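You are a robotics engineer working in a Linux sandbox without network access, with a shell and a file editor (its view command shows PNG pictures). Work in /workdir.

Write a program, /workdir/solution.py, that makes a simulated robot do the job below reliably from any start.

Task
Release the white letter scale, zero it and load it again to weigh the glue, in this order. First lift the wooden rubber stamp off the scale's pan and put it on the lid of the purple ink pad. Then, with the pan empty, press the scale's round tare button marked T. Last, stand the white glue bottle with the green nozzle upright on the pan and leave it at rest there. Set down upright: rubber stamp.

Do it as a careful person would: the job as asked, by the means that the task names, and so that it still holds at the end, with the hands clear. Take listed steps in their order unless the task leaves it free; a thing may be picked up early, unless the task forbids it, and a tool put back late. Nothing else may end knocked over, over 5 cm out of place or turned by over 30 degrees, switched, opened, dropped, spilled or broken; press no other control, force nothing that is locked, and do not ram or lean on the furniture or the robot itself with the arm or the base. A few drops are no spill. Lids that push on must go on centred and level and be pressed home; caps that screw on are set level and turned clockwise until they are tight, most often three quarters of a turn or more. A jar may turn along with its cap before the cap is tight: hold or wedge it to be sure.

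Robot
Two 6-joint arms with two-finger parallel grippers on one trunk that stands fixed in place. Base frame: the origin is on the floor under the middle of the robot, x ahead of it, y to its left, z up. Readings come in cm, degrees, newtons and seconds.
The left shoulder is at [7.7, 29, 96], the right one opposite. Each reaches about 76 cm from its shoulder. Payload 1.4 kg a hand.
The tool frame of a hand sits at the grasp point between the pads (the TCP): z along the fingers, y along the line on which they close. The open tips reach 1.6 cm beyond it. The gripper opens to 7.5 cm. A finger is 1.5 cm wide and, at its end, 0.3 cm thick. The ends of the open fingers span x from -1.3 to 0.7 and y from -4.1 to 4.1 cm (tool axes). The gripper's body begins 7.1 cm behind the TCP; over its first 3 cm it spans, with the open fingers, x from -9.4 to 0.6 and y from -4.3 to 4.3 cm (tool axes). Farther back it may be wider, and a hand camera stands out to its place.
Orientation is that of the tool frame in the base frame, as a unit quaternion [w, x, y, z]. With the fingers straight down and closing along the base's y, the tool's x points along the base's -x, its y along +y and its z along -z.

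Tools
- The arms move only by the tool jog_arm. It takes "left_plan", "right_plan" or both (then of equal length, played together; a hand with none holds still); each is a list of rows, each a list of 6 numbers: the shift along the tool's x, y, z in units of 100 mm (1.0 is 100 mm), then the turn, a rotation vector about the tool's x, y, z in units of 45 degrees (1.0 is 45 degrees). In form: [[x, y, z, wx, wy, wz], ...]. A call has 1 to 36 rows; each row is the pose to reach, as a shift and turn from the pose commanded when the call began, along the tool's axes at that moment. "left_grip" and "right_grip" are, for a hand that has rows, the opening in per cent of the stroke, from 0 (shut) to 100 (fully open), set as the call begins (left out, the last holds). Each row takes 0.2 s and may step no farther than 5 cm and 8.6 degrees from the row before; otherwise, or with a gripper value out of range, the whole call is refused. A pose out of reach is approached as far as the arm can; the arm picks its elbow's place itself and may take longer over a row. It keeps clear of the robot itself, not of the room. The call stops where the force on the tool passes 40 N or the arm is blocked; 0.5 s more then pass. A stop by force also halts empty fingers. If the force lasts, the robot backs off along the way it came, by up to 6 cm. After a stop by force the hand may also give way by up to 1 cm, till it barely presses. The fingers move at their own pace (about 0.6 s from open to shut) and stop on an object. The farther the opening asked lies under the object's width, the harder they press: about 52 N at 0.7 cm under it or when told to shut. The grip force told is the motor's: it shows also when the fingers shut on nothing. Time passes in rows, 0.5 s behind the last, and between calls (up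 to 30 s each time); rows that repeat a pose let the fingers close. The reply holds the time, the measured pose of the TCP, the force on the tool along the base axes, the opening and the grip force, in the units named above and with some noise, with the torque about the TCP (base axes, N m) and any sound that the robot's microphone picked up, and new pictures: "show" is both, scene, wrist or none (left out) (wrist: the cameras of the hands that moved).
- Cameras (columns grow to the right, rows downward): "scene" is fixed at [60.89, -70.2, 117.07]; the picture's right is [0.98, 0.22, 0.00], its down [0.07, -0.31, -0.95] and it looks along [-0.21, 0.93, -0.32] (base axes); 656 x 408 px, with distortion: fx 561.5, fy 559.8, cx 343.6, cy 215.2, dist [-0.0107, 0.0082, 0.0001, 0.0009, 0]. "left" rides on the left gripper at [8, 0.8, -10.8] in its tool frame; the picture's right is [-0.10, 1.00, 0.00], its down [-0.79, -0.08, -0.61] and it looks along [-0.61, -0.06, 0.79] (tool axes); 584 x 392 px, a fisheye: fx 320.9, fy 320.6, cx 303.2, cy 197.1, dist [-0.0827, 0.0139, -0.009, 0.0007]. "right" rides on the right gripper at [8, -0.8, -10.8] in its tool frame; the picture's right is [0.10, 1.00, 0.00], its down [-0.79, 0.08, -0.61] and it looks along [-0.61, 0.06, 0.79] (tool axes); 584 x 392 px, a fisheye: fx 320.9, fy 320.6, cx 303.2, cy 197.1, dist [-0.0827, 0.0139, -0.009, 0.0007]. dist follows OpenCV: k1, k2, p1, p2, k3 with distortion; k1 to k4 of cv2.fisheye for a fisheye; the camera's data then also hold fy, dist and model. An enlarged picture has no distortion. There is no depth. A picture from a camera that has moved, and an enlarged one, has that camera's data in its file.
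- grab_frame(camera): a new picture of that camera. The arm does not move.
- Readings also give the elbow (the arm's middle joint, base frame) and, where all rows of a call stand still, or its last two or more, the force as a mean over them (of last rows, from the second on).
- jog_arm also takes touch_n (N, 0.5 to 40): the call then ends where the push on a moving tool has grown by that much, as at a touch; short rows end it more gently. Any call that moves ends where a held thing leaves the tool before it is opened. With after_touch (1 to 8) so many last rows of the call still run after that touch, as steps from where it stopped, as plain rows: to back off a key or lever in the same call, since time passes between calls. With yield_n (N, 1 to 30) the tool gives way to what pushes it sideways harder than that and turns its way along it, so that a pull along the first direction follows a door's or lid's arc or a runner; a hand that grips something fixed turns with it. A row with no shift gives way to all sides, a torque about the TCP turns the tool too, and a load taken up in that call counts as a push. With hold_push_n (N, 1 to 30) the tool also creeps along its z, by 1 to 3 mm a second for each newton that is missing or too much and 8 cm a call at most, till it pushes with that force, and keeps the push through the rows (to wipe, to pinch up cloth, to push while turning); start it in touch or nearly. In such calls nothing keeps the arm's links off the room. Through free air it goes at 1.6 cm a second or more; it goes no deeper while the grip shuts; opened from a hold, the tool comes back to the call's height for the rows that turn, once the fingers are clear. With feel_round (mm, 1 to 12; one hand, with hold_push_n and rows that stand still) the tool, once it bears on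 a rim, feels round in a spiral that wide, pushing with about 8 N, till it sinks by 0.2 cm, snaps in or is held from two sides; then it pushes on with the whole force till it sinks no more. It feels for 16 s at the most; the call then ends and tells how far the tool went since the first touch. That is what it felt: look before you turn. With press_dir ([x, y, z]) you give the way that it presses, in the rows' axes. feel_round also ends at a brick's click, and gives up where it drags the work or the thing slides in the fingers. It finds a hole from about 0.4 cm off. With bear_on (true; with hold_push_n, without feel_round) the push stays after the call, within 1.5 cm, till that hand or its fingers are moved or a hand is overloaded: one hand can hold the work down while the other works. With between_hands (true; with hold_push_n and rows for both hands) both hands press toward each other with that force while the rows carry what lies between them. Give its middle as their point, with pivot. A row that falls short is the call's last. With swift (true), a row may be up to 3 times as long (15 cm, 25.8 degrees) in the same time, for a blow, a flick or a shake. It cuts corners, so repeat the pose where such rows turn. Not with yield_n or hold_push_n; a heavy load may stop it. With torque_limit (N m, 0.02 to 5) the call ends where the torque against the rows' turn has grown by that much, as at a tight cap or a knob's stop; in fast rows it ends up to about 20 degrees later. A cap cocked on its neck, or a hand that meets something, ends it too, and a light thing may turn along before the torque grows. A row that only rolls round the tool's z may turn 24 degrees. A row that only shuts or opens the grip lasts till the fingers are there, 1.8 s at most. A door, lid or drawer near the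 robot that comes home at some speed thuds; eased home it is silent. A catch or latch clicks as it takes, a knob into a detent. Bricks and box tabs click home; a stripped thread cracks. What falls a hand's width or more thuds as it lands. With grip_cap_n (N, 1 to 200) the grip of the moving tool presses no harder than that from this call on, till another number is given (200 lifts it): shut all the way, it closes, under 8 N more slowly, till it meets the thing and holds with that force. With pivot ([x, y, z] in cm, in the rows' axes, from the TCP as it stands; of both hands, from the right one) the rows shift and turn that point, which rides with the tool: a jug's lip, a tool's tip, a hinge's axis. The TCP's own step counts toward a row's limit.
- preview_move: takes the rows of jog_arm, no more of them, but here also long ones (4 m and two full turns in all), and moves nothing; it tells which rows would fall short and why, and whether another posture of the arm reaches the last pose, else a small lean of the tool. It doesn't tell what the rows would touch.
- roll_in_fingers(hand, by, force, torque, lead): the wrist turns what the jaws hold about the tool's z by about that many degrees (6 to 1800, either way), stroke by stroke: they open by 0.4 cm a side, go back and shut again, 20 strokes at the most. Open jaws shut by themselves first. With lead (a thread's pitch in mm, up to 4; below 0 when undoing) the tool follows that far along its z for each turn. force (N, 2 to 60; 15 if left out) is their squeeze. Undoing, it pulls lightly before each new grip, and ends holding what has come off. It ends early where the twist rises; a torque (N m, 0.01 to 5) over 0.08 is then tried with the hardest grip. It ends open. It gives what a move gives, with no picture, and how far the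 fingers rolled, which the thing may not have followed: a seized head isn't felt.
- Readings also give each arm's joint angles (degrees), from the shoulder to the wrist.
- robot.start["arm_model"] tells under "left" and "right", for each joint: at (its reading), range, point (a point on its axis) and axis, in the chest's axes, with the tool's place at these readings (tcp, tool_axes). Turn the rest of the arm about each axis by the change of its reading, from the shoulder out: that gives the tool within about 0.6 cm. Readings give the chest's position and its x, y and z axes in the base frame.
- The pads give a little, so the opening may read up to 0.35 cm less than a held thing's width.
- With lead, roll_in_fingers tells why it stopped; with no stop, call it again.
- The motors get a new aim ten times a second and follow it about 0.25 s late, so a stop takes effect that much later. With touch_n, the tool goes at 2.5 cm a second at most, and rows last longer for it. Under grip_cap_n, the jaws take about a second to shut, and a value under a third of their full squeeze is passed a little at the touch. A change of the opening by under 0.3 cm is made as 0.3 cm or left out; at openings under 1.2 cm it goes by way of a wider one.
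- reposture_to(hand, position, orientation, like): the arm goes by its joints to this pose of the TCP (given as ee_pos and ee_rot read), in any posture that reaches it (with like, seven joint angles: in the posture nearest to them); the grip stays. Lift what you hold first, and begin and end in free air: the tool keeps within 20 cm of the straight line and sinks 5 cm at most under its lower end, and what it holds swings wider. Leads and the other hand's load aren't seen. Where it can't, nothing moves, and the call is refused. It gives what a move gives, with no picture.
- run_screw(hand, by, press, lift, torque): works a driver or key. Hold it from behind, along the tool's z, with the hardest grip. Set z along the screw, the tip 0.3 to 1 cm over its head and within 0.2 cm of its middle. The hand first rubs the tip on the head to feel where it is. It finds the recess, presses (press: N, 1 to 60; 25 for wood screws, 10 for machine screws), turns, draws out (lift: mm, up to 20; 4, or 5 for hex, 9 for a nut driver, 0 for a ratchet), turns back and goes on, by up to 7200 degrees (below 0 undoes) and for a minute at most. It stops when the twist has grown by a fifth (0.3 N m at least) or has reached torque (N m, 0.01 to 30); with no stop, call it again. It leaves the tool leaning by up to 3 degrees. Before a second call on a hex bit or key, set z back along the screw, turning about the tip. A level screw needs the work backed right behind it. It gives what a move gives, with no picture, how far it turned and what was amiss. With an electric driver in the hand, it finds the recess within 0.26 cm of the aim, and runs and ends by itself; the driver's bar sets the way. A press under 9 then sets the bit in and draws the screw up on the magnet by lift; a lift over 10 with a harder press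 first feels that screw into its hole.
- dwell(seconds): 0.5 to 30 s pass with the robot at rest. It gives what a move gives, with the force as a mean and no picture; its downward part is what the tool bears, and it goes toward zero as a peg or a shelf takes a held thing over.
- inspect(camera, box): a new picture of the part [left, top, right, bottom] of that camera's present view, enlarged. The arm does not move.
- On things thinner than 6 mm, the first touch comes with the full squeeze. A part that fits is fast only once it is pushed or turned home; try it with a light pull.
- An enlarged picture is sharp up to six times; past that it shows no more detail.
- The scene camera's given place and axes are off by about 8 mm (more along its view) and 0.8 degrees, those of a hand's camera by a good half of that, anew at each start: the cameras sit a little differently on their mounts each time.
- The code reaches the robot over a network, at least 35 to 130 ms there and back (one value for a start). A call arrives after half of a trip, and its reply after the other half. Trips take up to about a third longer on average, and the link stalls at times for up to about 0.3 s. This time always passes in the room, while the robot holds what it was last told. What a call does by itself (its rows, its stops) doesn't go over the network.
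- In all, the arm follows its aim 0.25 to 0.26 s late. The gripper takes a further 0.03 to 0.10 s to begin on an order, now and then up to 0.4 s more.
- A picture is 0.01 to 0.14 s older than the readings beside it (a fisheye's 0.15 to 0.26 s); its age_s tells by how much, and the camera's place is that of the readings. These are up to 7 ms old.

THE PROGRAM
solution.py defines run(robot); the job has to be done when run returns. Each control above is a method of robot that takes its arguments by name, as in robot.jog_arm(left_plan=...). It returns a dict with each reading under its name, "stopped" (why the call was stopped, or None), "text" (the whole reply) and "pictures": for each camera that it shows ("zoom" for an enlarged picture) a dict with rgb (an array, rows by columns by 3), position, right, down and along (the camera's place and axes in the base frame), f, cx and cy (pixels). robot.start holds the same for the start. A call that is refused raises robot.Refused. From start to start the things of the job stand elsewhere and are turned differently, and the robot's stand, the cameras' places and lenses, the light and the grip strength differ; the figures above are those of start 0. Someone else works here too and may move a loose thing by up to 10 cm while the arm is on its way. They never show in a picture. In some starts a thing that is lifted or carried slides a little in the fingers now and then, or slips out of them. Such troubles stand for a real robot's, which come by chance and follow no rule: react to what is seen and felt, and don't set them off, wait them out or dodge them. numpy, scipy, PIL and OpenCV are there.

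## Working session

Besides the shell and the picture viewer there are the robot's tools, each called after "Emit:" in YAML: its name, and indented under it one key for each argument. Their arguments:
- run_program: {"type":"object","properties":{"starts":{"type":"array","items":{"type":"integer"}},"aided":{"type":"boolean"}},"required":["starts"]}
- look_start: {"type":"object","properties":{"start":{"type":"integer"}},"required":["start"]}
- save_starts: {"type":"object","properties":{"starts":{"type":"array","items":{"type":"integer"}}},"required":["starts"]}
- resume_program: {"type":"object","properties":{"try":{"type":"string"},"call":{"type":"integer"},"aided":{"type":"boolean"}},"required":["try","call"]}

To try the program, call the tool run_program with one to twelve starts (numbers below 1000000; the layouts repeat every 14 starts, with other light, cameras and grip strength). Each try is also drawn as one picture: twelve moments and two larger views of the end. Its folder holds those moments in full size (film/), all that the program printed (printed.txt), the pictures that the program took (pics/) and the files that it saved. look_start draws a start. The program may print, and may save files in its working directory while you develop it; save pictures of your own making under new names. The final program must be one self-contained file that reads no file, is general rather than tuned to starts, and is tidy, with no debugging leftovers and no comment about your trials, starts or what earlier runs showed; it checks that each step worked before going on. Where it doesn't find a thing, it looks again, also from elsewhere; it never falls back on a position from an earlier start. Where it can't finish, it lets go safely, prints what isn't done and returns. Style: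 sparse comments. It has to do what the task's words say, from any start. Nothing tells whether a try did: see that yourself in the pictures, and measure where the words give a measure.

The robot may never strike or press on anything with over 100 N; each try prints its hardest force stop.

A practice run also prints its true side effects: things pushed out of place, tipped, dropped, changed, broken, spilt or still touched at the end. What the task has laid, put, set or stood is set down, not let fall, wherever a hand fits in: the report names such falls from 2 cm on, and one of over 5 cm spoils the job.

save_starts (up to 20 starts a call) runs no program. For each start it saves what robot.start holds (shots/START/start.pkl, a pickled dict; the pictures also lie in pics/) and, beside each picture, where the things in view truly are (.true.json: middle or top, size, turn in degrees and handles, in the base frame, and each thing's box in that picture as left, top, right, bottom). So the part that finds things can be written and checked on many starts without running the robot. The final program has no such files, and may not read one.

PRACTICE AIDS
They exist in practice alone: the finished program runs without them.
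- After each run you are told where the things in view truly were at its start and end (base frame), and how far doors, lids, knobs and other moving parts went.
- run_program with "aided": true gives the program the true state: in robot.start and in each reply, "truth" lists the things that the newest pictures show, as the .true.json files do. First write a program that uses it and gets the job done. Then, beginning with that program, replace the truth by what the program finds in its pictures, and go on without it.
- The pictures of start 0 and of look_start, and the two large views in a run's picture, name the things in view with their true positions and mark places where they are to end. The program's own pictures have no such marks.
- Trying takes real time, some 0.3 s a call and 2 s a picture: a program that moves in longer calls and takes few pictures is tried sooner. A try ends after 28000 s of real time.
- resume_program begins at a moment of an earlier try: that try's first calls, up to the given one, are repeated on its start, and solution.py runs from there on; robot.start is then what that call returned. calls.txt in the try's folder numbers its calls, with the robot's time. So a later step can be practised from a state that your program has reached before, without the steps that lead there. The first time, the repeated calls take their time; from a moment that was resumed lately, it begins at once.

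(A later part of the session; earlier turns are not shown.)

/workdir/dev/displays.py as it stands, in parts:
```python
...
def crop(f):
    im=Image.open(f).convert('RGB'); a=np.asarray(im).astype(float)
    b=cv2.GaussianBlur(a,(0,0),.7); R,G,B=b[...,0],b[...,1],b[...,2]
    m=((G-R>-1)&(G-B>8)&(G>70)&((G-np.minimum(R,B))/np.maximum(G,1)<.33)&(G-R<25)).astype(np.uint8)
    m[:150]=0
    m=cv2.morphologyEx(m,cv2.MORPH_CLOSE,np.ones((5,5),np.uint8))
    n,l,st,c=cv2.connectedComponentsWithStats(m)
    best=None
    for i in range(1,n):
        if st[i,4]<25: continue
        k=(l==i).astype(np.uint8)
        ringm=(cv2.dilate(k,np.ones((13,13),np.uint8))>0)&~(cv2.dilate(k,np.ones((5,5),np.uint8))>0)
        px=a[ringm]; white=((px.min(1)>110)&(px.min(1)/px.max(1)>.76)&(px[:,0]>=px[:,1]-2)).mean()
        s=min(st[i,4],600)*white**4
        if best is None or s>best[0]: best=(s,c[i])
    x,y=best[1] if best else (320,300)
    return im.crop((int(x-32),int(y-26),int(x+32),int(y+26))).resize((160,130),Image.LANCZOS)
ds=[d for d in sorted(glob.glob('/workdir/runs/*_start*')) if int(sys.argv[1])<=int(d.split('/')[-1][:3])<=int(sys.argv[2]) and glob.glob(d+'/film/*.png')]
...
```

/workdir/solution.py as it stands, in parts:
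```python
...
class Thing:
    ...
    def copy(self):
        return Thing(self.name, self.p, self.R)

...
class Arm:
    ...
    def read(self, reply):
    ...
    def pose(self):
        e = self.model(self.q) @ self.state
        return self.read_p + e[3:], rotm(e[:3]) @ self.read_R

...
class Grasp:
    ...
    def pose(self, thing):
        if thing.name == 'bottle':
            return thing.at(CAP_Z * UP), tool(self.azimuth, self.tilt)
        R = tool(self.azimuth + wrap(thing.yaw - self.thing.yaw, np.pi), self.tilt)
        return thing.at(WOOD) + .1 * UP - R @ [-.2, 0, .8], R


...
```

View /workdir/dev/all_displays.png

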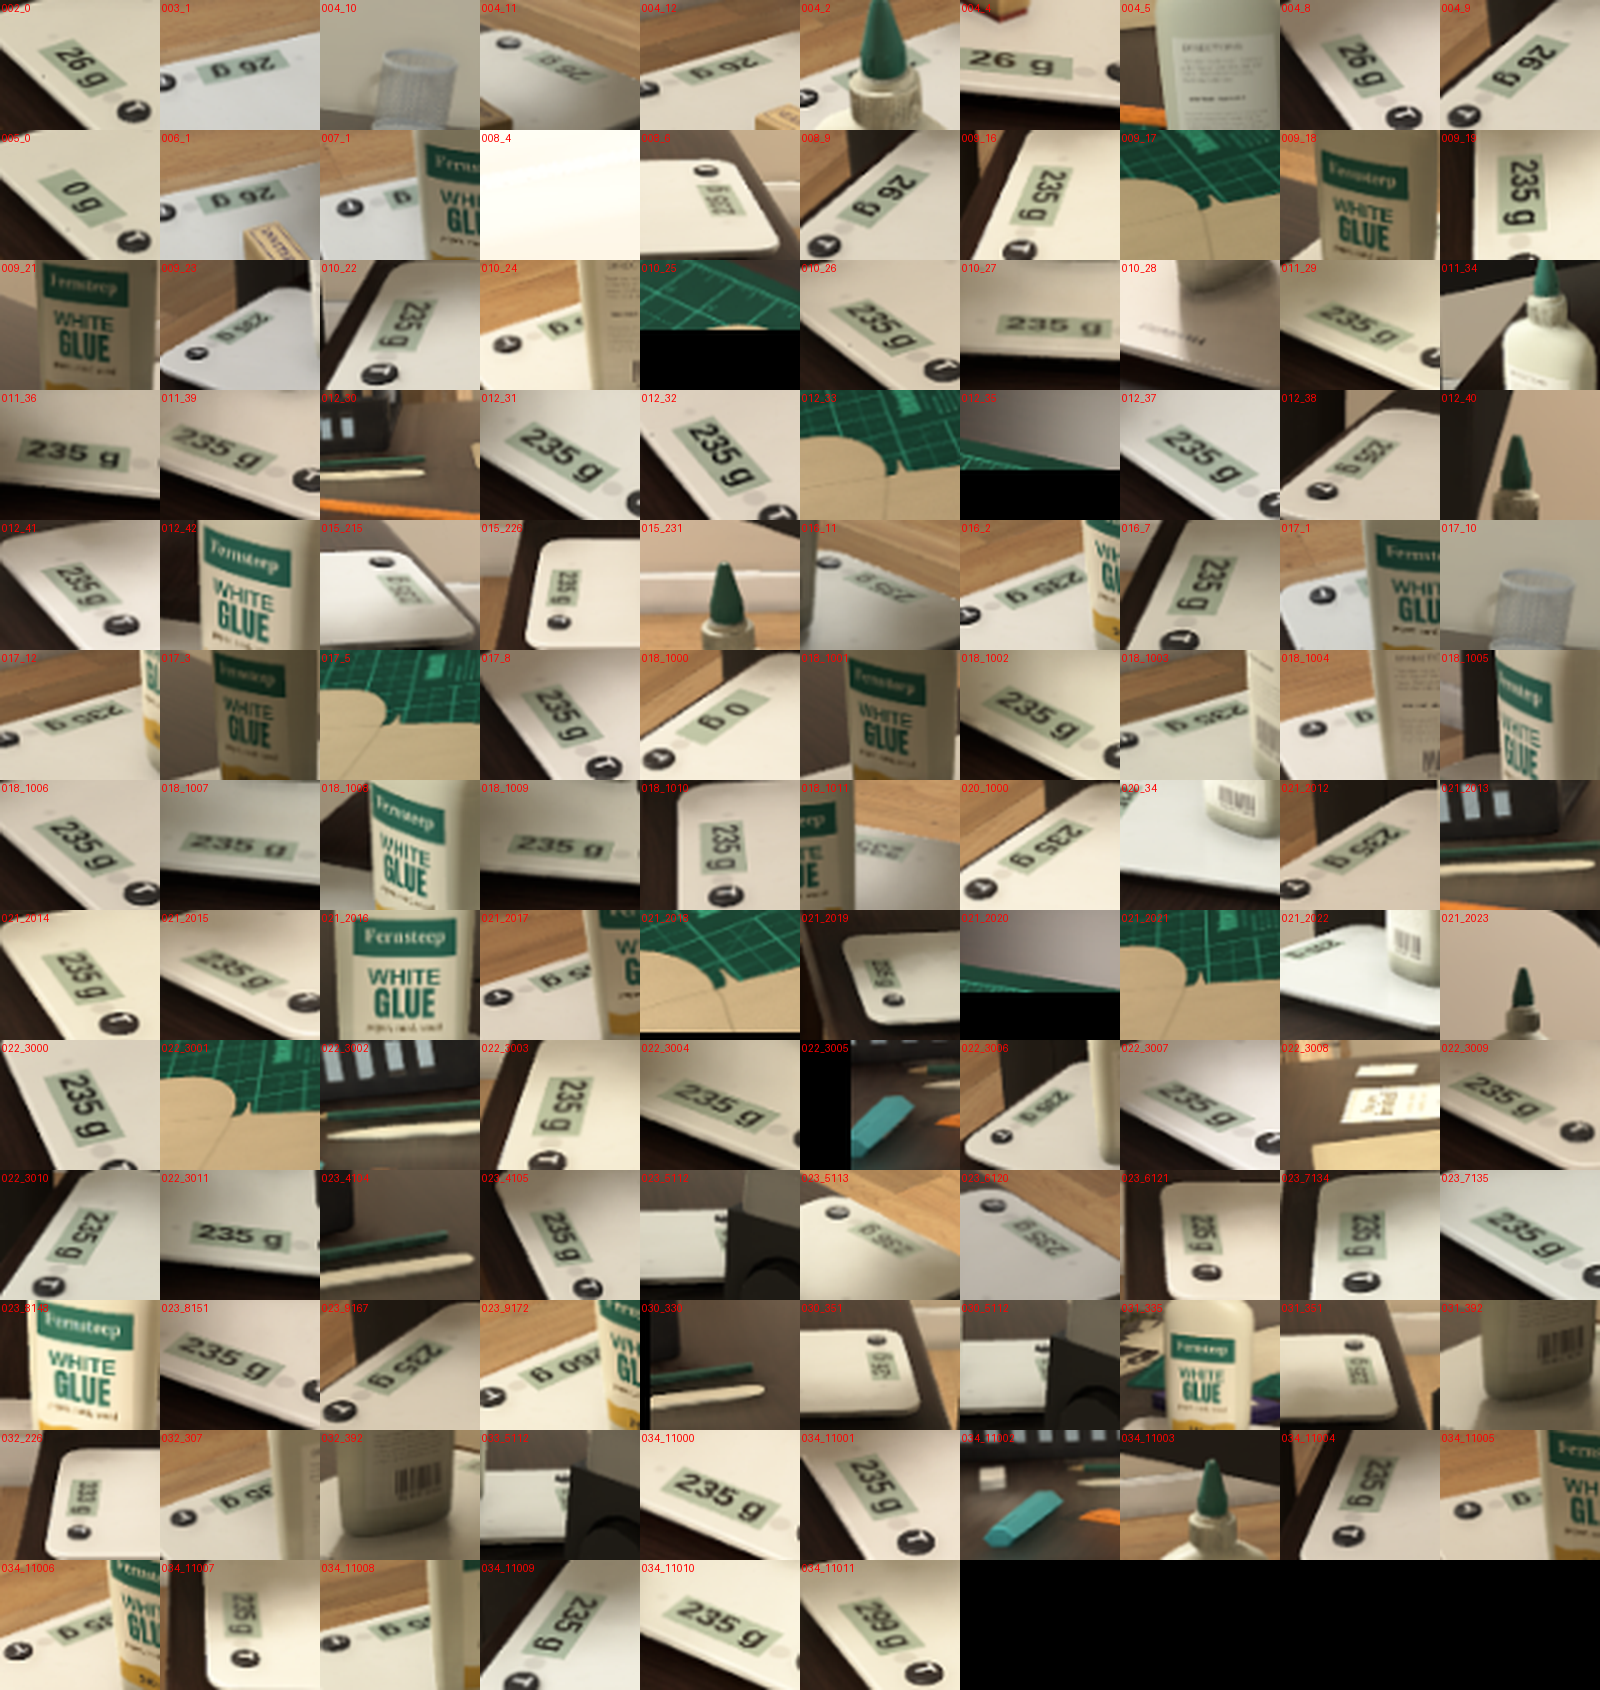

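View /workdir/dev/probe11011c.png

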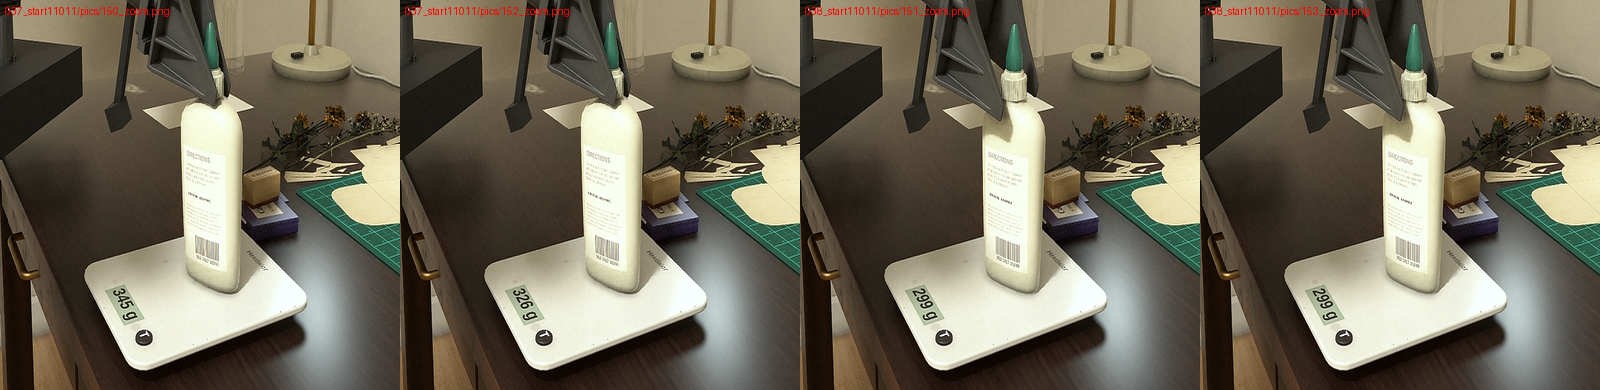

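```bash
cd /workdir && cat > dev/disp2.py <<'E'
import glob,sys,cv2,numpy as np
from PIL import Image, ImageDraw
src=open('/workdir/dev/displays.py').read().split("ds=[d")[0].replace("return im.crop((int(x-32),int(y-26),int(x+32),int(y+26))).resize((160,130),Image.LANCZOS)","return x,y")
exec(src)
names=sys.argv[2:]
M=Image.new('RGB',(8*200,170*len(names)))
for r,n in enumerate(names):
    fs=sorted(glob.glob(f'/workdir/runs/{n}/film/*.png'))
    x,y=crop(fs[-1])
    for i,f in enumerate([fs[0]]+fs[-7:]):
        c=Image.open(f).convert('RGB').crop((int(x-28),int(y-24),int(x+28),int(y+24))).resize((200,170),Image.LANCZOS)
        ImageDraw.Draw(c).text((2,2),n+' '+f.split('/')[-1][3:-4],fill=(255,0,0))
        M.paste(c,(i*200,r*170))
M.save(sys.argv[1])
E
python3 dev/disp2.py dev/disp_odd.png 023_start9172 032_start226 021_start2019 023_start5113 021_start2022 2>/dev/null
for n in 023_start9172 032_start226; do echo == $n; tail -n 8 runs/$n/printed.txt | cut -c1-200; tail -n 14 runs/$n/calls.txt; done; sed -n 880,940p solution.py; sed -n 1233,1300p solution.py
```

```text
== 023_start9172
Done.
119 115.5 s grab_frame
120 116.9 s jog_arm
121 118.1 s jog_arm
122 119.3 s jog_arm
123 120.5 s jog_arm
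124 121.8 s jog_arm
125 122.7 s jog_arm
126 123.7 s jog_arm
127 124.7 s jog_arm
128 126.3 s jog_arm
129 128.3 s jog_arm
130 128.6 s grab_frame
131 132.0 s jog_arm
132 132.1 s grab_frame
== 032_start226
Setback: the left camera does not show the scale where it was expected.
Done.
163 141.3 s jog_arm
164 141.3 s grab_frame
165 142.5 s jog_arm
166 142.5 s grab_frame
167 143.5 s jog_arm
168 143.5 s grab_frame
169 144.5 s jog_arm
170 144.5 s grab_frame
171 145.7 s jog_arm
172 147.4 s jog_arm
173 149.4 s jog_arm
174 149.7 s grab_frame
175 152.8 s jog_arm
176 152.8 s grab_frame
        before = H @ self.cov @ H.T
        gain = self.cov @ H.T @ np.linalg.inv(before)
        self.state = self.state + gain @ (view.error - H @ self.state)
        self.cov = self.cov - gain @ (before - view.cov) @ gain.T

    def command(self, aims, step=3.0, hold=0, **options):
        """Run through aims (in readings) in even rows; returns why it stopped, if it did."""
        poses, (p, R) = [], self.aim
        self.parked = False
        for p1, R1 in aims:
            w = rotv(R1 @ R.T)
            n = int(max(1, np.ceil(np.linalg.norm(p1 - p) / step),
                        np.ceil(np.linalg.norm(w) / (min(7, 3 * step) * DEG))))
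            poses += [(p + (p1 - p) * k / n, rotm(w * k / n) @ R) for k in range(1, n + 1)]
            p, R = p1, R1
        poses += poses[-1:] * hold
        for k in range(0, len(poses), 36):
            p, R = self.aim
            rows = [np.r_[R.T @ (p1 - p) / 10, rotv(R.T @ R1) / (45 * DEG)].tolist() for p1, R1 in poses[k:k + 36]]
            stopped = self.read(self.robot.jog_arm(**{self.hand + '_plan': rows}, **options))['stopped']
            self.aim = poses[k:k + 36][-1]
            if stopped:
                self.aim = self.read_p, self.read_R
                return stopped
        return None

    def move(self, *poses, **options):
        return self.command([self.reading_for(*pose)[0] for pose in poses], **options)

    def nudge(self, p, R, gain=1.0, **options):
        """Shift the aim by what is missing to this pose, which carries the friction's lag along."""
        p1, R1 = self.reading_for(p, R)[0]
        shift, w = gain * (p1 - self.read_p), gain * rotv(R1 @ self.read_R.T)
        return self.command([(self.aim[0] + shift, rotm(w) @ self.aim[1])], **options)

    def settle(self, p, R, within=.15, tries=5):
        """Creep to this pose; returns the distance that is left."""
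        for _ in range(tries):
            p1, R1 = self.pose()
            if np.linalg.norm(p - p1) < within and np.linalg.norm(rotv(R @ R1.T)) < 8 * within * DEG:
                break
            if self.nudge(p, R, gain=.8, step=1.0):
                raise Trouble('the hand has met something')
        return np.linalg.norm(p - self.pose()[0])

    def lag(self):
        """How far the aim lies above the hand."""
        return self.aim[0][2] - self.read_p[2]

    def sink(self, depth, pose=None, **options):
        """Lower the aim by depth while steering toward the vertical through pose; returns how far the hand sank."""
        p, R = self.pose()
        goal = between((p, R), pose, .5) if pose else (p, R)
        self.nudge(np.r_[goal[0][:2], p[2] - depth], goal[1], step=.5, **options)
        return p[2] - self.pose()[0][2]

    def grip(self, width, hold=3, **options):
        options[self.hand + '_grip'] = float(np.clip(width / 7.5 * 100, 0, 100))
        return self.command([self.aim], hold=hold, **options)


                raise Trouble(f'the {name} has moved')

    def take(self, grasp):
        arm, name = grasp.arm, grasp.thing.name
        self.use(arm)
        arm.grip(7.5, hold=0)
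        if name == 'stamp':
            stages = [lambda t, d=d: backed(grasp.pose(t), d) for d in (11, 5, 1)]
        else:
            stages = [lambda t: (t.at(18 * UP) - 20 * level(grasp.azimuth), tool(grasp.azimuth, 38 * DEG))]
            stages += [lambda t, d=d: backed(grasp.pose(t), d) for d in (8, 4.5, 1)]
        self.close_in(arm, name, stages)
        if arm.settle(*grasp.pose(self.world[name])) > .6:
            raise Trouble(f'the hand did not get round the {name}')
        arm.grip(0, hold=4)
        if abs(arm.width + .1 - grasp.width) > .5:
            raise Trouble(f'the fingers missed the {name}')
        arm.held = in_hand(self.world[name], arm.pose())
        arm.held.p[1] -= arm.held.at(GRIP[name])[1]
        arm.held_width = arm.width

    def footing(self, thing):
        """Lowest and highest level under the thing."""
        levels = self.world.support(thing.bulk())
        return levels.min(), levels.max()

    def check_held(self, arm, *names):
        """See that the thing is still in the fingers, and how it sits there now."""
        name = arm.held.name
        if arm.squeeze < 5:
            arm.command([arm.aim], hold=3)
        thing = self.world.things[name] = in_room(arm.held, arm.pose())
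        if arm.width < 1 or abs(arm.width - arm.held_width) > .45 and np.ptp(self.footing(thing)) == 0:
            raise Trouble(f'the {name} has slipped')
        self.look(arm, *names)
        seen = self.world.follow(self.view, in_room(arm.held, self.view.hand()))
        if seen:
            held = in_hand(seen, self.view.hand())
            shift = (held.at(GRIP[name]) - arm.held.at(GRIP[name]))
            if np.linalg.norm(shift) > .3:
                arm.held.p += shift

    def carry(self, arm, spot_now, names):
        """Lift the held thing and take it in short strides to just over spot_now(); returns the pose to rest it."""
        name, R, planned, watched = arm.held.name, arm.pose()[1], None, False
        for _ in range(45):
            spot, here = spot_now(), arm.pose()
            if planned is None or flat(spot - planned) > 2:
                planned, (score, R_end) = spot, best_setting(arm, self.world, arm.held, R, spot)
                if score < -2:
                    raise Trouble(f'the place for the {name} is out of reach')
            goal = setting(arm.held, R_end, np.r_[spot[:2], self.world.table + PAN_Z + 1.3])
            way, p = goal[0] - here[0], here[0]
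            if way[2] < .5 and flat(way) < .7:
                if not watched:
                    self.watch(*names)
                    watched = True
                if flat(spot_now() - spot) < 1.5:
                    return setting(arm.held, R_end, spot)
            elif way[2] < .5:
                via = route(arm, self.world, goal)[0]
                p, R = between((p, R), via, min(1, STRIDE[name] / max(flat(via[0] - p), .1)))
            stopped = arm.nudge(np.r_[p[:2], here[0][2] + .9 * way[2]], R, step=1.2)
            self.check_held(arm, *names)
            if stopped:
                raise Trouble(f'the {name} has slipped or caught on something')
        raise Trouble(f'the {name} cannot be brought there')
```

View /workdir/dev/disp_odd.png

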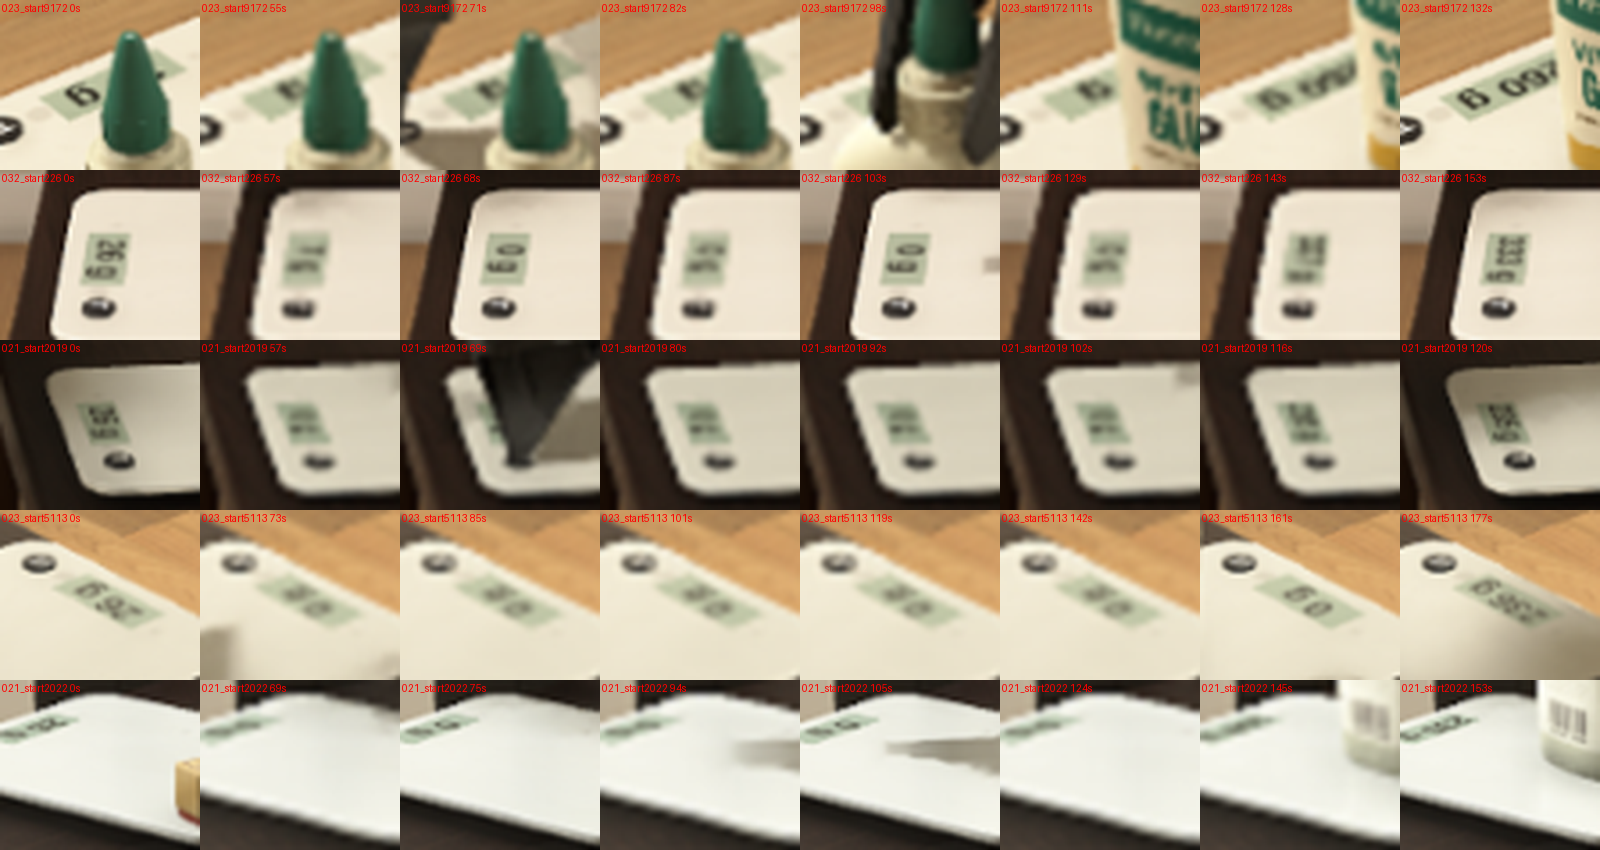

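```bash
cd /workdir && ls dev | head -80; cat dev/build.sh; sed -n 1,14p solution.py; sed -n 100,126p solution.py; sed -n 770,850p solution.py; ls -la --time-style=full-iso runs/034_start11000/solution.py runs/034_start11011/film.png runs/033_start5112/film.png runs/034_start11000/film.png
```

```text
a.png
all_displays.png
b.png
base.py
build.sh
c.png
c1.py
c2.py
c3.py
c4.py
c5.py
disp2.py
disp_odd.png
disp_series.png
displays.py
e1.py
e11011.png
e2.py
e3.py
ed.py
end034_displays.png
end034_montage.png
ends022.png
final_018.py
final_candidate.py
final_candidate2.py
hook.py
hook_drop.py
hook_plain.py
hook_wrong.py
keep.pkl
keep2.pkl
layout7_ends.png
m0.png
m1.png
m2.png
m3.png
mont.py
off.py
parts
parts_023
probe11011.png
probe11011b.png
probe11011c.png
redo.py
replay.py
s1.png
s1.py
s2.pkl
s2.py
s2_old.pkl
s3.py
t1.py
t10.py
t11.py
t12.py
t13.py
t14.py
t15.py
t16.py
t17.py
t18.py
t2.py
t3.py
t4.py
t5.py
t6.py
t7.py
t8.py
t8b.py
t8c.py
t9.py
table.py
v1.py
v2.py
v3.py
v4.py
v5.py
v6.py
v7.py
cd /workdir/dev
if [ "$1" = final ]; then cat parts/*.py | grep -v '#D$' > ../solution.py; else cat parts/*.py hook.py > ../solution.py; fi
python -m py_compile ../solution.py && wc -l ../solution.py; rm -rf ../__pycache__
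"""Clear the letter scale, tare it and weigh the glue. Lengths in cm, angles in radians."""
import copy
import functools
import itertools
import time

import cv2
import numpy as np
from scipy.spatial.transform import Rotation

UP = np.array([0.0, 0.0, 1.0])
DEG = np.pi / 180




# Shapes, each from the middle of its foot. A part is (convex points, map that is high inside, samples).
PAN_Z, LID_Z, CAP_Z = 1.8, 1.6, 15.2
PAN = np.array([0, 1.8, PAN_Z])
BUTTON = np.array([5.5, -8.6, 2.1])
DISPLAY = np.array([0, -8.55, PAN_Z])
WOOD = np.array([0, 0, 1.6])
GRIP = {'stamp': WOOD, 'bottle': CAP_Z * UP}
STAMP_BOX = solid((5.2, 2.4, 0, 0), (5.2, 2.4, 0, 2.8))
RUBBER = solid((4.9, 2.1, 0, 0), (4.9, 2.1, 0, .4))
CAP = np.vstack([lathe((2.85, 14.3), (2.85, 16.05)), lathe((1.8, 16.4))])
SHAPES = {
    'scale': [(solid((16.5, 21.5, 1.75, 1.8), (16.85, 21.85, 1.93, 1.73), (17, 22, 2, 1.55),
                     (17, 22, 2, 1.4), (16.6, 21.6, 1.8, 1.2)), 'light', 160),
              (ring(6, 2.4, 0, PAN_Z, DISPLAY), 'dim', 28),
              (lathe((1.75, 1.8), (1.75, 2.05), at=BUTTON), 'dim', 16)],
    'stamp': [(solid((5.0, 2.2, .1, .4), (5.2, 2.4, .2, .55), (5.2, 2.4, .2, 2.6), (5.13, 2.33, .17, 2.73),
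                     (4.9, 2.1, .1, 2.8)), 'wood', 70)],
    'pad': [(solid((11, 7.2, .1, 0), (11, 7.2, .1, LID_Z)), 'purple', 60),
            (ring(8.1, 4.0, 0, LID_Z), 'light', 48)],
    'bottle': [(lathe((1.75, 16.4), (1.78, 17.3), (1.45, 18.0), (.58, 19.45), (.3, 19.6)), 'green', 40),
               (ovals((6.6, 2.85, 0), (7.2, 3.4, .6), (7.6, 3.7, 7), (7.7, 3.75, 11), (7.5, 3.7, 12.2),
                      (6.6, 3.45, 13.1), (4.5, 2.95, 13.7), (2.7, 2.6, 14.1)), 'pale', 70)],
}


class Arm:
    """Moves in true poses: a Kalman filter on joint offsets and a shift corrects the readings."""

    def __init__(self, robot, hand):
        self.robot, self.hand, self.kin = robot, hand, Kinematics(robot.start, hand)
        self.forget()
        self.q = self.kin.q0
        self.read(robot.start)
        self.aim = self.read_p, self.read_R
        c, R = camera_pose(robot.start['pictures'][hand])
        self.mount_p, self.mount_R = self.read_R.T @ (c - self.read_p), self.read_R.T @ R
        self.mount_shift, self.sightings = np.zeros(3), []
        self.calibrated = self.parked = False
        self.held = None

    def forget(self):
        self.state, self.surveyed = np.zeros(9), False
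        self.cov = np.diag(np.r_[np.array([1, 1.2, 1.5, 2.5, 2.5, 3]) * DEG, 1.8, 1.8, 1.5] ** 2)

    def read(self, reply):
        self.reply = reply
        w, x, y, z = reply[self.hand + '_ee_rot']
        self.read_p = np.array(reply[self.hand + '_ee_pos'], float)
        self.read_R = Rotation.from_quat([x, y, z, w]).as_matrix()
        self.width = reply[self.hand + '_grip_width']
        self.force = np.array(reply[self.hand + '_ft_force'], float)
        self.squeeze = reply[self.hand + '_finger_force']
        q = np.radians(reply[self.hand + '_joint angles'])[Kinematics.USED]
        self.loosen(np.abs(q - self.q).max())
        self.q = q
        return reply

    def loosen(self, amount):
        self.cov = self.cov + np.diag(np.r_[np.array([.8, .4, .4, .8, .8, .8]) * DEG, .4, .4, .3] ** 2) * amount

    def model(self, q):
        return np.hstack([self.kin.forward(q)[2], np.eye(6)[:, 3:]])

    def pose(self):
        e = self.model(self.q) @ self.state
        return self.read_p + e[3:], rotm(e[:3]) @ self.read_R

    def reading_for(self, p, R):
        """The reading at which the hand truly has this pose, and the joint angles there."""
        q, found = self.q, None
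        for _ in range(2):
            e = self.model(q) @ self.state
            goal = p - e[3:], rotm(-e[:3]) @ R
            found = self.kin.inverse(*goal, q)
            q = q if found is None else found
        return goal, found

    def margin(self, p, R):
        return self.kin.margin(self.reading_for(p, R)[1])

    def view(self, picture):
        c, R = camera_pose(picture)
        axes = R @ self.mount_R.T
        H = self.model(self.q)
        view = View(picture, c + axes @ self.mount_shift, R, c - axes @ self.mount_p,
                    H @ self.state, H @ self.cov @ H.T)
        view.arm, view.tool_axes, view.width = self, axes, self.width
        return view

    def look(self):
        """A picture taken at rest, since pictures trail the readings."""
        self.loosen(.1)
        time.sleep(.25)
        for _ in range(3):
            view = self.view(self.robot.grab_frame(camera=self.hand)['pictures'][self.hand])
            if np.linalg.norm(view.pivot - self.read_p) < .25:
                break
            self.read(self.robot.dwell(seconds=.5))
        return view

    def zoom(self, view, X, half):
        """An enlarged picture round the point X, which view shows."""
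        size = np.array(view.rgb.shape[1::-1])
        corner = np.clip(view.pixels(X) - half, 0, size - 2 * half).astype(int)
        box = [*corner.tolist(), *(corner + 2 * half).tolist()]
        return self.view(self.robot.inspect(camera=self.hand, box=box)['pictures']['zoom'])
-rw-r--r-- 1 agent agent 1356918 1970-01-01 00:00:00.000000000 +0000 runs/033_start5112/film.png
-rw-r--r-- 1 agent agent 1444219 1970-01-01 00:00:00.000000000 +0000 runs/034_start11000/film.png
-rw-r--r-- 1 agent agent   65502 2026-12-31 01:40:54.555893305 +0000 runs/034_start11000/solution.py
-rw-r--r-- 1 agent agent 1422215 1970-01-01 00:00:00.000000000 +0000 runs/034_start11011/film.png
```

```bash
cd /workdir && cat > dev/probe_release.py <<'E'
import numpy as np, time
from PIL import Image, ImageDraw
from scipy.spatial.transform import Rotation
DEG=np.pi/180
rotm=lambda v: Rotation.from_rotvec(v).as_matrix()
rotv=lambda R: Rotation.from_matrix(R).as_rotvec()
class Arm:
    def __init__(s,robot,hand):
        s.robot,s.hand=robot,hand; s.read(robot.start); s.aim=(s.p+[0,0,-.6],s.R)
    def read(s,r):
        w,x,y,z=r[s.hand+'_ee_rot']; s.p=np.array(r[s.hand+'_ee_pos'],float); s.R=Rotation.from_quat([x,y,z,w]).as_matrix(); s.width=r[s.hand+'_grip_width']; return r
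    def command(s,aim,step=3.,hold=0,**o):
        p,R=s.aim; p1,R1=aim; w=rotv(R1@R.T)
        n=int(max(1,np.ceil(np.linalg.norm(p1-p)/step),np.ceil(np.linalg.norm(w)/(min(7,3*step)*DEG))))
        poses=[(p+(p1-p)*k/n,rotm(w*k/n)@R) for k in range(1,n+1)]; poses+=poses[-1:]*hold
        rows=[np.r_[R.T@(a-p)/10,rotv(R.T@b)/(45*DEG)].tolist() for a,b in poses]
        st=s.read(s.robot.jog_arm(**{s.hand+'_plan':rows},**o))['stopped']; s.aim=poses[-1] if not st else (s.p,s.R)
    def nudge(s,p,R,gain=1.,**o):
        s.command((s.aim[0]+gain*(p-s.p),rotm(gain*rotv(R@s.R.T))@s.aim[1]),**o)
    def lag(s): return s.aim[0][2]-s.p[2]
    def sink(s,d,pose=None):
        p,R=s.p,s.R
        g=((p+pose[0])/2,rotm(.5*rotv(pose[1]@R.T))@R) if pose else (p,R)
        s.nudge(np.r_[g[0][:2],p[2]-d],g[1],step=.5); return p[2]-s.p[2]
    def grip(s,w,hold=3,**o):
        o[s.hand+'_grip']=float(np.clip(w/7.5*100,0,100)); s.command(s.aim,hold=hold,**o)

def run(robot):
    arm=Arm(robot,'left'); pose=(arm.p.copy(),arm.R.copy()); tiles=[]
    def shot(label):
        im=Image.fromarray(robot.inspect(camera='scene',box=[275,328,339,376])['pictures']['zoom']['rgb']).resize((160,120))
        ImageDraw.Draw(im).text((2,2),label,fill=(255,0,0)); tiles.append(im)
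        M=Image.new('RGB',(1600,120*((len(tiles)+9)//10)))
        for i,t in enumerate(tiles): M.paste(t,((i%10)*160,(i//10)*120))
        M.save('tiles.png')
    for k in range(N):
        v=VARIANTS[k%len(VARIANTS)]
        if k:
            for _ in range(3):
                if np.linalg.norm(arm.p-pose[0])>.2: arm.nudge(*pose,gain=.8,step=1.)
            arm.grip(0,hold=4)
            if abs(arm.width-2.75)>.3: print('missed',arm.width); arm.grip(7.5); break
            for _ in range(5):
                if arm.p[2]<pose[0][2]+.6: arm.nudge(pose[0]+[0,0,1.2],pose[1],step=1.2)
            for _ in range(16):
                sunk=arm.sink(1. if arm.lag()>0 else .6,pose)
                if sunk<.2 and arm.lag()<-1.2-np.clip(arm.p[2]-pose[0][2],0,1.2): break
            arm.sink(min(0,arm.lag()+.6))
        if v=='two': arm.grip(arm.width+.45,hold=3)
        arm.grip(7.5)
        shot(f'{k} {v}')
        print(k,v,np.round(arm.p-pose[0],2))
N=40; VARIANTS=['one','two']
E
cp dev/probe_release.py solution.py
```

```text
(no output)
```

Emit:
resume_program:
  try: "034_start11011"
  call: 125

```text
start 11011: the program ran to its end; ended at 193 s after 61 calls; force stops 0; side effects: none; picture: runs/039_start11011/film.png
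truly, at the start (base frame, cm): rubber stamp middle [57.8, 6.6, 79.2], turned -141.0 degrees; ink pad middle [55.2, 22.7, 76.6], turned 128.0 degrees; letter scale tare button middle [49.4, -7.8, 77.9], slid to -0.0 (shut 0.0, open 0.2); glue bottle middle [67.9, 12.8, 84.2], turned 161.0 degrees; letter scale pan top [52.9, 3.4, 77.8], turned -45.0 degrees; ink pad lid middle [55.1, 22.6, 77.4], turned to -0.0 degrees (shut 0.0, open 125.0); left table drawer middle [29.4, 32.3, 66.4], slid to 0.0 (shut 0.0, open 31.0); letter scale middle [51.6, 2.1, 76.9], turned -45.0 degrees; glue nozzle middle [67.9, 12.8, 93.5], turned to 0.0 degrees (shut 0.0, open 180.0); long thin paper wedge middle [62.0, 36.5, 76.0], its own corners [[57.3, 35.1, 76.0], [57.9, 33.8, 76.0], [66.7, 38.5, 76.0], [66.3, 38.8, 76.0]], 100% lying open; long wide paper wedge middle [62.5, 37.9, 76.0], its own corners [[57.1, 37.1, 76.1], [57.2, 35.2, 76.0], [67.7, 39.7, 76.1], [57.1, 37.1, 76.1]], 100% lying open; letter middle [36.0, 57.3, 76.0], its own corners [[25.3, 52.6, 76.0], [33.3, 45.9, 76.0], [46.8, 62.0, 76.0], [38.8, 68.7, 76.0]], 100% lying open; paper strip middle [61.5, 42.6, 76.0], its own corners [[58.9, 42.4, 76.0], [63.7, 41.4, 76.0], [64.1, 43.1, 76.0], [59.2, 43.6, 76.0]], 100% lying open; paper strip middle [63.4, 40.0, 76.0], its own corners [[61.4, 38.0, 76.0], [61.4, 38.0, 76.0], [65.1, 41.6, 76.0], [63.4, 40.9, 76.0]], 100% lying open; chrysanthemum spray middle [55.9, 45.4, 78.2], turned -45.0 degrees; short paper wedge middle [66.2, 43.0, 76.0], its own corners [[64.0, 42.6, 76.0], [63.9, 41.0, 76.1], [68.5, 44.1, 76.1], [64.0, 42.6, 76.0]], 100% lying open
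truly, at the end (base frame, cm): rubber stamp middle [55.7, 22.8, 78.9], turned -129.0 degrees; ink pad middle [55.2, 22.7, 76.6], turned 128.0 degrees; letter scale tare button middle [49.4, -7.8, 77.9], slid to -0.0 (shut 0.0, open 0.2); glue bottle middle [56.6, 2.5, 86.0], turned 153.0 degrees; letter scale pan top [52.9, 3.4, 77.8], turned -45.0 degrees; glue nozzle middle [56.6, 2.5, 95.3], turned to 0.0 degrees (shut 0.0, open 180.0); letter scale middle [51.6, 2.1, 76.9], turned -45.0 degrees; ink pad lid middle [55.1, 22.6, 77.4], turned to -0.0 degrees (shut 0.0, open 125.0); paper scrap middle [75.9, 27.8, 76.3], its own corners [[74.9, 27.8, 76.3], [76.7, 26.4, 76.3], [76.7, 26.4, 76.3], [76.1, 29.2, 76.3]], 100% lying open; long thin paper wedge middle [62.0, 36.5, 76.0], its own corners [[57.3, 35.1, 76.0], [57.9, 33.8, 76.0], [66.7, 38.5, 76.0], [66.3, 38.8, 76.0]], 100% lying open; cutting mat middle [77.7, 28.3, 76.1], turned -45.0 degrees; long wide paper wedge middle [62.5, 37.9, 76.0], its own corners [[57.1, 37.1, 76.1], [57.2, 35.2, 76.0], [67.7, 39.7, 76.1], [57.1, 37.1, 76.1]], 100% lying open; ruler middle [90.4, 12.8, 76.3], turned 10.0 degrees; paper strip middle [63.4, 40.0, 76.0], its own corners [[61.4, 38.0, 76.0], [61.4, 38.0, 76.0], [65.1, 41.6, 76.0], [63.4, 40.9, 76.0]], 100% lying open; paper strip middle [61.5, 42.6, 76.0], its own corners [[58.9, 42.4, 76.0], [63.7, 41.4, 76.0], [64.1, 43.1, 76.0], [59.2, 43.6, 76.0]], 100% lying open; short paper wedge middle [66.2, 43.0, 76.0], its own corners [[64.0, 42.6, 76.0], [63.9, 41.0, 76.1], [68.5, 44.1, 76.1], [64.0, 42.6, 76.0]], 100% lying open
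truly, parts that move: letter scale tare button slides from 0 (shut) to 2 (open) mm: -0 at the start, -0 to -0 on the way, -0 at the end; ink pad lid turns from 0 (shut) to 125 (open) degrees: -0 at the start, -0 to -0 on the way, -0 at the end; left table drawer slides from 0 (shut) to 310 (open) mm: 0 at the start, 0 to 0 on the way, 0 at the end; glue nozzle turns from 0 (shut) to 180 (open) degrees: 0 at the start, 0 to 0 on the way, 0 at the end
0 one [-0.27  0.13 -0.51]
1 two [ 0.24 -0.1  -0.5 ]
2 one [ 0.09  0.05 -0.8 ]
3 two [-0.06  0.06 -0.61]
missed 0.0
```

```bash
cd /workdir && cp dev/final_candidate2.py solution.py; d=$(ls -d runs/* | tail -1); ls $d; tail -n 45 $d/printed.txt; cp $d/tiles.png dev/tiles.png
```

```text
calls.txt
film
film.png
pics
printed.txt
solution.py
tiles.png
0 one [-0.27  0.13 -0.51]
1 two [ 0.24 -0.1  -0.5 ]
2 one [ 0.09  0.05 -0.8 ]
3 two [-0.06  0.06 -0.61]
missed 0.0
```

View /workdir/dev/tiles.png

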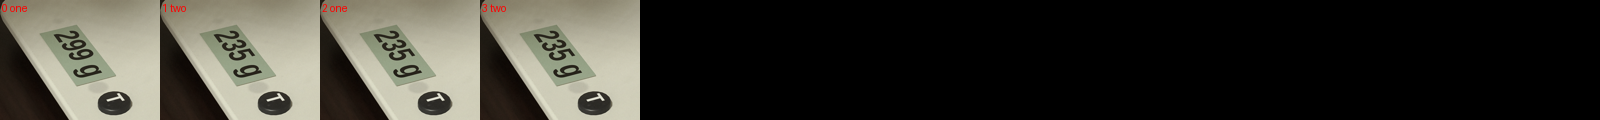

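```bash
cd /workdir && python3 - <<'E'
s=open('dev/probe_release.py').read().split('def run(robot):')[0]
s+='''
import os
def run(robot):
    arm=Arm(robot,'left'); tiles=[]
    def shot(label):
        im=Image.fromarray(robot.inspect(camera='scene',box=[275,328,339,376])['pictures']['zoom']['rgb']).resize((160,120))
        ImageDraw.Draw(im).text((2,2),label,fill=(255,0,0)); tiles.append(im)
        M=Image.new('RGB',(160*len(tiles),120))
        for i,t in enumerate(tiles): M.paste(t,(i*160,0))
        M.save('tiles.png')
BODY
'''
open('dev/probe_base.py','w').write(s)
E
cat > dev/mk.py <<'E'
import sys
open('/workdir/solution.py','w').write(open('/workdir/dev/probe_base.py').read().replace('BODY','\n'.join('    '+l for l in sys.argv[1].split(';'))))
E
python3 dev/mk.py "arm.grip(arm.width+.45);print(arm.width);shot('two a');arm.grip(7.5);shot('two b')"
```

```text
(no output)
```

Emit:
resume_program:
  try: "034_start11011"
  call: 125

```text
start 11011: the program ran to its end; ended at 131 s after 4 calls; force stops 0; side effects: none; picture: runs/040_start11011/film.png
truly, at the start (base frame, cm): rubber stamp middle [57.8, 6.6, 79.2], turned -141.0 degrees; ink pad middle [55.2, 22.7, 76.6], turned 128.0 degrees; letter scale tare button middle [49.4, -7.8, 77.9], slid to -0.0 (shut 0.0, open 0.2); glue bottle middle [67.9, 12.8, 84.2], turned 161.0 degrees; letter scale pan top [52.9, 3.4, 77.8], turned -45.0 degrees; ink pad lid middle [55.1, 22.6, 77.4], turned to -0.0 degrees (shut 0.0, open 125.0); left table drawer middle [29.4, 32.3, 66.4], slid to 0.0 (shut 0.0, open 31.0); letter scale middle [51.6, 2.1, 76.9], turned -45.0 degrees; glue nozzle middle [67.9, 12.8, 93.5], turned to 0.0 degrees (shut 0.0, open 180.0); long thin paper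 wedge middle [62.0, 36.5, 76.0], its own corners [[57.3, 35.1, 76.0], [57.9, 33.8, 76.0], [66.7, 38.5, 76.0], [66.3, 38.8, 76.0]], 100% lying open; long wide paper wedge middle [62.5, 37.9, 76.0], its own corners [[57.1, 37.1, 76.1], [57.2, 35.2, 76.0], [67.7, 39.7, 76.1], [57.1, 37.1, 76.1]], 100% lying open; letter middle [36.0, 57.3, 76.0], its own corners [[25.3, 52.6, 76.0], [33.3, 45.9, 76.0], [46.8, 62.0, 76.0], [38.8, 68.7, 76.0]], 100% lying open; paper strip middle [61.5, 42.6, 76.0], its own corners [[58.9, 42.4, 76.0], [63.7, 41.4, 76.0], [64.1, 43.1, 76.0], [59.2, 43.6, 76.0]], 100% lying open; paper strip middle [63.4, 40.0, 76.0], its own corners [[61.4, 38.0, 76.0], [61.4, 38.0, 76.0], [65.1, 41.6, 76.0], [63.4, 40.9, 76.0]], 100% lying open; chrysanthemum spray middle [55.9, 45.4, 78.2], turned -45.0 degrees; short paper wedge middle [66.2, 43.0, 76.0], its own corners [[64.0, 42.6, 76.0], [63.9, 41.0, 76.1], [68.5, 44.1, 76.1], [64.0, 42.6, 76.0]], 100% lying open
truly, at the end (base frame, cm): rubber stamp middle [55.7, 22.8, 78.9], turned -129.0 degrees; ink pad middle [55.2, 22.7, 76.6], turned 128.0 degrees; letter scale tare button middle [49.4, -7.8, 77.9], slid to -0.0 (shut 0.0, open 0.2); glue bottle middle [53.6, 3.1, 86.0], turned 164.0 degrees; letter scale pan top [52.9, 3.4, 77.8], turned -45.0 degrees; glue nozzle middle [53.6, 3.1, 95.3], turned to 0.0 degrees (shut 0.0, open 180.0); letter scale middle [51.6, 2.1, 76.9], turned -45.0 degrees; ink pad lid middle [55.1, 22.6, 77.4], turned to -0.0 degrees (shut 0.0, open 125.0); paper scrap middle [75.9, 27.8, 76.3], its own corners [[74.9, 27.8, 76.3], [76.7, 26.4, 76.3], [76.7, 26.4, 76.3], [76.1, 29.2, 76.3]], 100% lying open; long thin paper wedge middle [62.0, 36.5, 76.0], its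 own corners [[57.3, 35.1, 76.0], [57.9, 33.8, 76.0], [66.7, 38.5, 76.0], [66.3, 38.8, 76.0]], 100% lying open; long wide paper wedge middle [62.5, 37.9, 76.0], its own corners [[57.1, 37.1, 76.1], [57.2, 35.2, 76.0], [67.7, 39.7, 76.1], [57.1, 37.1, 76.1]], 100% lying open; cutting mat middle [77.7, 28.3, 76.1], turned -45.0 degrees; paper strip middle [63.4, 40.0, 76.0], its own corners [[61.4, 38.0, 76.0], [61.4, 38.0, 76.0], [65.1, 41.6, 76.0], [63.4, 40.9, 76.0]], 100% lying open; ruler middle [90.4, 12.8, 76.3], turned 10.0 degrees; paper strip middle [61.5, 42.6, 76.0], its own corners [[58.9, 42.4, 76.0], [63.7, 41.4, 76.0], [64.1, 43.1, 76.0], [59.2, 43.6, 76.0]], 100% lying open; short paper wedge middle [66.2, 43.0, 76.0], its own corners [[64.0, 42.6, 76.0], [63.9, 41.0, 76.1], [68.5, 44.1, 76.1], [64.0, 42.6, 76.0]], 100% lying open
truly, parts that move: letter scale tare button slides from 0 (shut) to 2 (open) mm: -0 at the start, -0 to -0 on the way, -0 at the end; ink pad lid turns from 0 (shut) to 125 (open) degrees: -0 at the start, -0 to -0 on the way, -0 at the end; left table drawer slides from 0 (shut) to 310 (open) mm: 0 at the start, 0 to 0 on the way, 0 at the end; glue nozzle turns from 0 (shut) to 180 (open) degrees: 0 at the start, 0 to 0 on the way, 0 at the end
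3.17
```

```bash
cd /workdir && python3 dev/mk.py "time.sleep(.033);arm.grip(7.5);shot('33ms later')"
```

```text
(no output)
```

Emit:
resume_program:
  try: "034_start11011"
  call: 125

```text
start 11011: the program ran to its end; ended at 130 s after 2 calls; force stops 0; side effects: none; picture: runs/041_start11011/film.png
truly, at the start (base frame, cm): rubber stamp middle [57.8, 6.6, 79.2], turned -141.0 degrees; ink pad middle [55.2, 22.7, 76.6], turned 128.0 degrees; letter scale tare button middle [49.4, -7.8, 77.9], slid to -0.0 (shut 0.0, open 0.2); glue bottle middle [67.9, 12.8, 84.2], turned 161.0 degrees; letter scale pan top [52.9, 3.4, 77.8], turned -45.0 degrees; ink pad lid middle [55.1, 22.6, 77.4], turned to -0.0 degrees (shut 0.0, open 125.0); left table drawer middle [29.4, 32.3, 66.4], slid to 0.0 (shut 0.0, open 31.0); letter scale middle [51.6, 2.1, 76.9], turned -45.0 degrees; glue nozzle middle [67.9, 12.8, 93.5], turned to 0.0 degrees (shut 0.0, open 180.0); long thin paper wedge middle [62.0, 36.5, 76.0], its own corners [[57.3, 35.1, 76.0], [57.9, 33.8, 76.0], [66.7, 38.5, 76.0], [66.3, 38.8, 76.0]], 100% lying open; long wide paper wedge middle [62.5, 37.9, 76.0], its own corners [[57.1, 37.1, 76.1], [57.2, 35.2, 76.0], [67.7, 39.7, 76.1], [57.1, 37.1, 76.1]], 100% lying open; letter middle [36.0, 57.3, 76.0], its own corners [[25.3, 52.6, 76.0], [33.3, 45.9, 76.0], [46.8, 62.0, 76.0], [38.8, 68.7, 76.0]], 100% lying open; paper strip middle [61.5, 42.6, 76.0], its own corners [[58.9, 42.4, 76.0], [63.7, 41.4, 76.0], [64.1, 43.1, 76.0], [59.2, 43.6, 76.0]], 100% lying open; paper strip middle [63.4, 40.0, 76.0], its own corners [[61.4, 38.0, 76.0], [61.4, 38.0, 76.0], [65.1, 41.6, 76.0], [63.4, 40.9, 76.0]], 100% lying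 open; chrysanthemum spray middle [55.9, 45.4, 78.2], turned -45.0 degrees; short paper wedge middle [66.2, 43.0, 76.0], its own corners [[64.0, 42.6, 76.0], [63.9, 41.0, 76.1], [68.5, 44.1, 76.1], [64.0, 42.6, 76.0]], 100% lying open
truly, at the end (base frame, cm): rubber stamp middle [55.7, 22.8, 78.9], turned -129.0 degrees; ink pad middle [55.2, 22.7, 76.6], turned 128.0 degrees; letter scale tare button middle [49.4, -7.8, 77.9], slid to -0.0 (shut 0.0, open 0.2); glue bottle middle [53.6, 3.1, 86.0], turned 164.0 degrees; letter scale pan top [52.9, 3.4, 77.8], turned -45.0 degrees; glue nozzle middle [53.6, 3.1, 95.3], turned to 0.0 degrees (shut 0.0, open 180.0); letter scale middle [51.6, 2.1, 76.9], turned -45.0 degrees; ink pad lid middle [55.1, 22.6, 77.4], turned to -0.0 degrees (shut 0.0, open 125.0); paper scrap middle [75.9, 27.8, 76.3], its own corners [[74.9, 27.8, 76.3], [76.7, 26.4, 76.3], [76.7, 26.4, 76.3], [76.1, 29.2, 76.3]], 100% lying open; long thin paper wedge middle [62.0, 36.5, 76.0], its own corners [[57.3, 35.1, 76.0], [57.9, 33.8, 76.0], [66.7, 38.5, 76.0], [66.3, 38.8, 76.0]], 100% lying open; long wide paper wedge middle [62.5, 37.9, 76.0], its own corners [[57.1, 37.1, 76.1], [57.2, 35.2, 76.0], [67.7, 39.7, 76.1], [57.1, 37.1, 76.1]], 100% lying open; cutting mat middle [77.7, 28.3, 76.1], turned -45.0 degrees; paper strip middle [63.4, 40.0, 76.0], its own corners [[61.4, 38.0, 76.0], [61.4, 38.0, 76.0], [65.1, 41.6, 76.0], [63.4, 40.9, 76.0]], 100% lying open; ruler middle [90.4, 12.8, 76.3], turned 10.0 degrees; paper strip middle [61.5, 42.6, 76.0], its own corners [[58.9, 42.4, 76.0], [63.7, 41.4, 76.0], [64.1, 43.1, 76.0], [59.2, 43.6, 76.0]], 100% lying open; short paper wedge middle [66.2, 43.0, 76.0], its own corners [[64.0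, 42.6, 76.0], [63.9, 41.0, 76.1], [68.5, 44.1, 76.1], [64.0, 42.6, 76.0]], 100% lying open
truly, parts that move: letter scale tare button slides from 0 (shut) to 2 (open) mm: -0 at the start, -0 to -0 on the way, -0 at the end; ink pad lid turns from 0 (shut) to 125 (open) degrees: -0 at the start, -0 to -0 on the way, -0 at the end; left table drawer slides from 0 (shut) to 310 (open) mm: 0 at the start, 0 to 0 on the way, 0 at the end; glue nozzle turns from 0 (shut) to 180 (open) degrees: 0 at the start, 0 to 0 on the way, 0 at the end
```

```bash
cd /workdir && python3 dev/mk.py "time.sleep(.5);arm.grip(7.5);shot('500ms later')"
```

```text
(no output)
```

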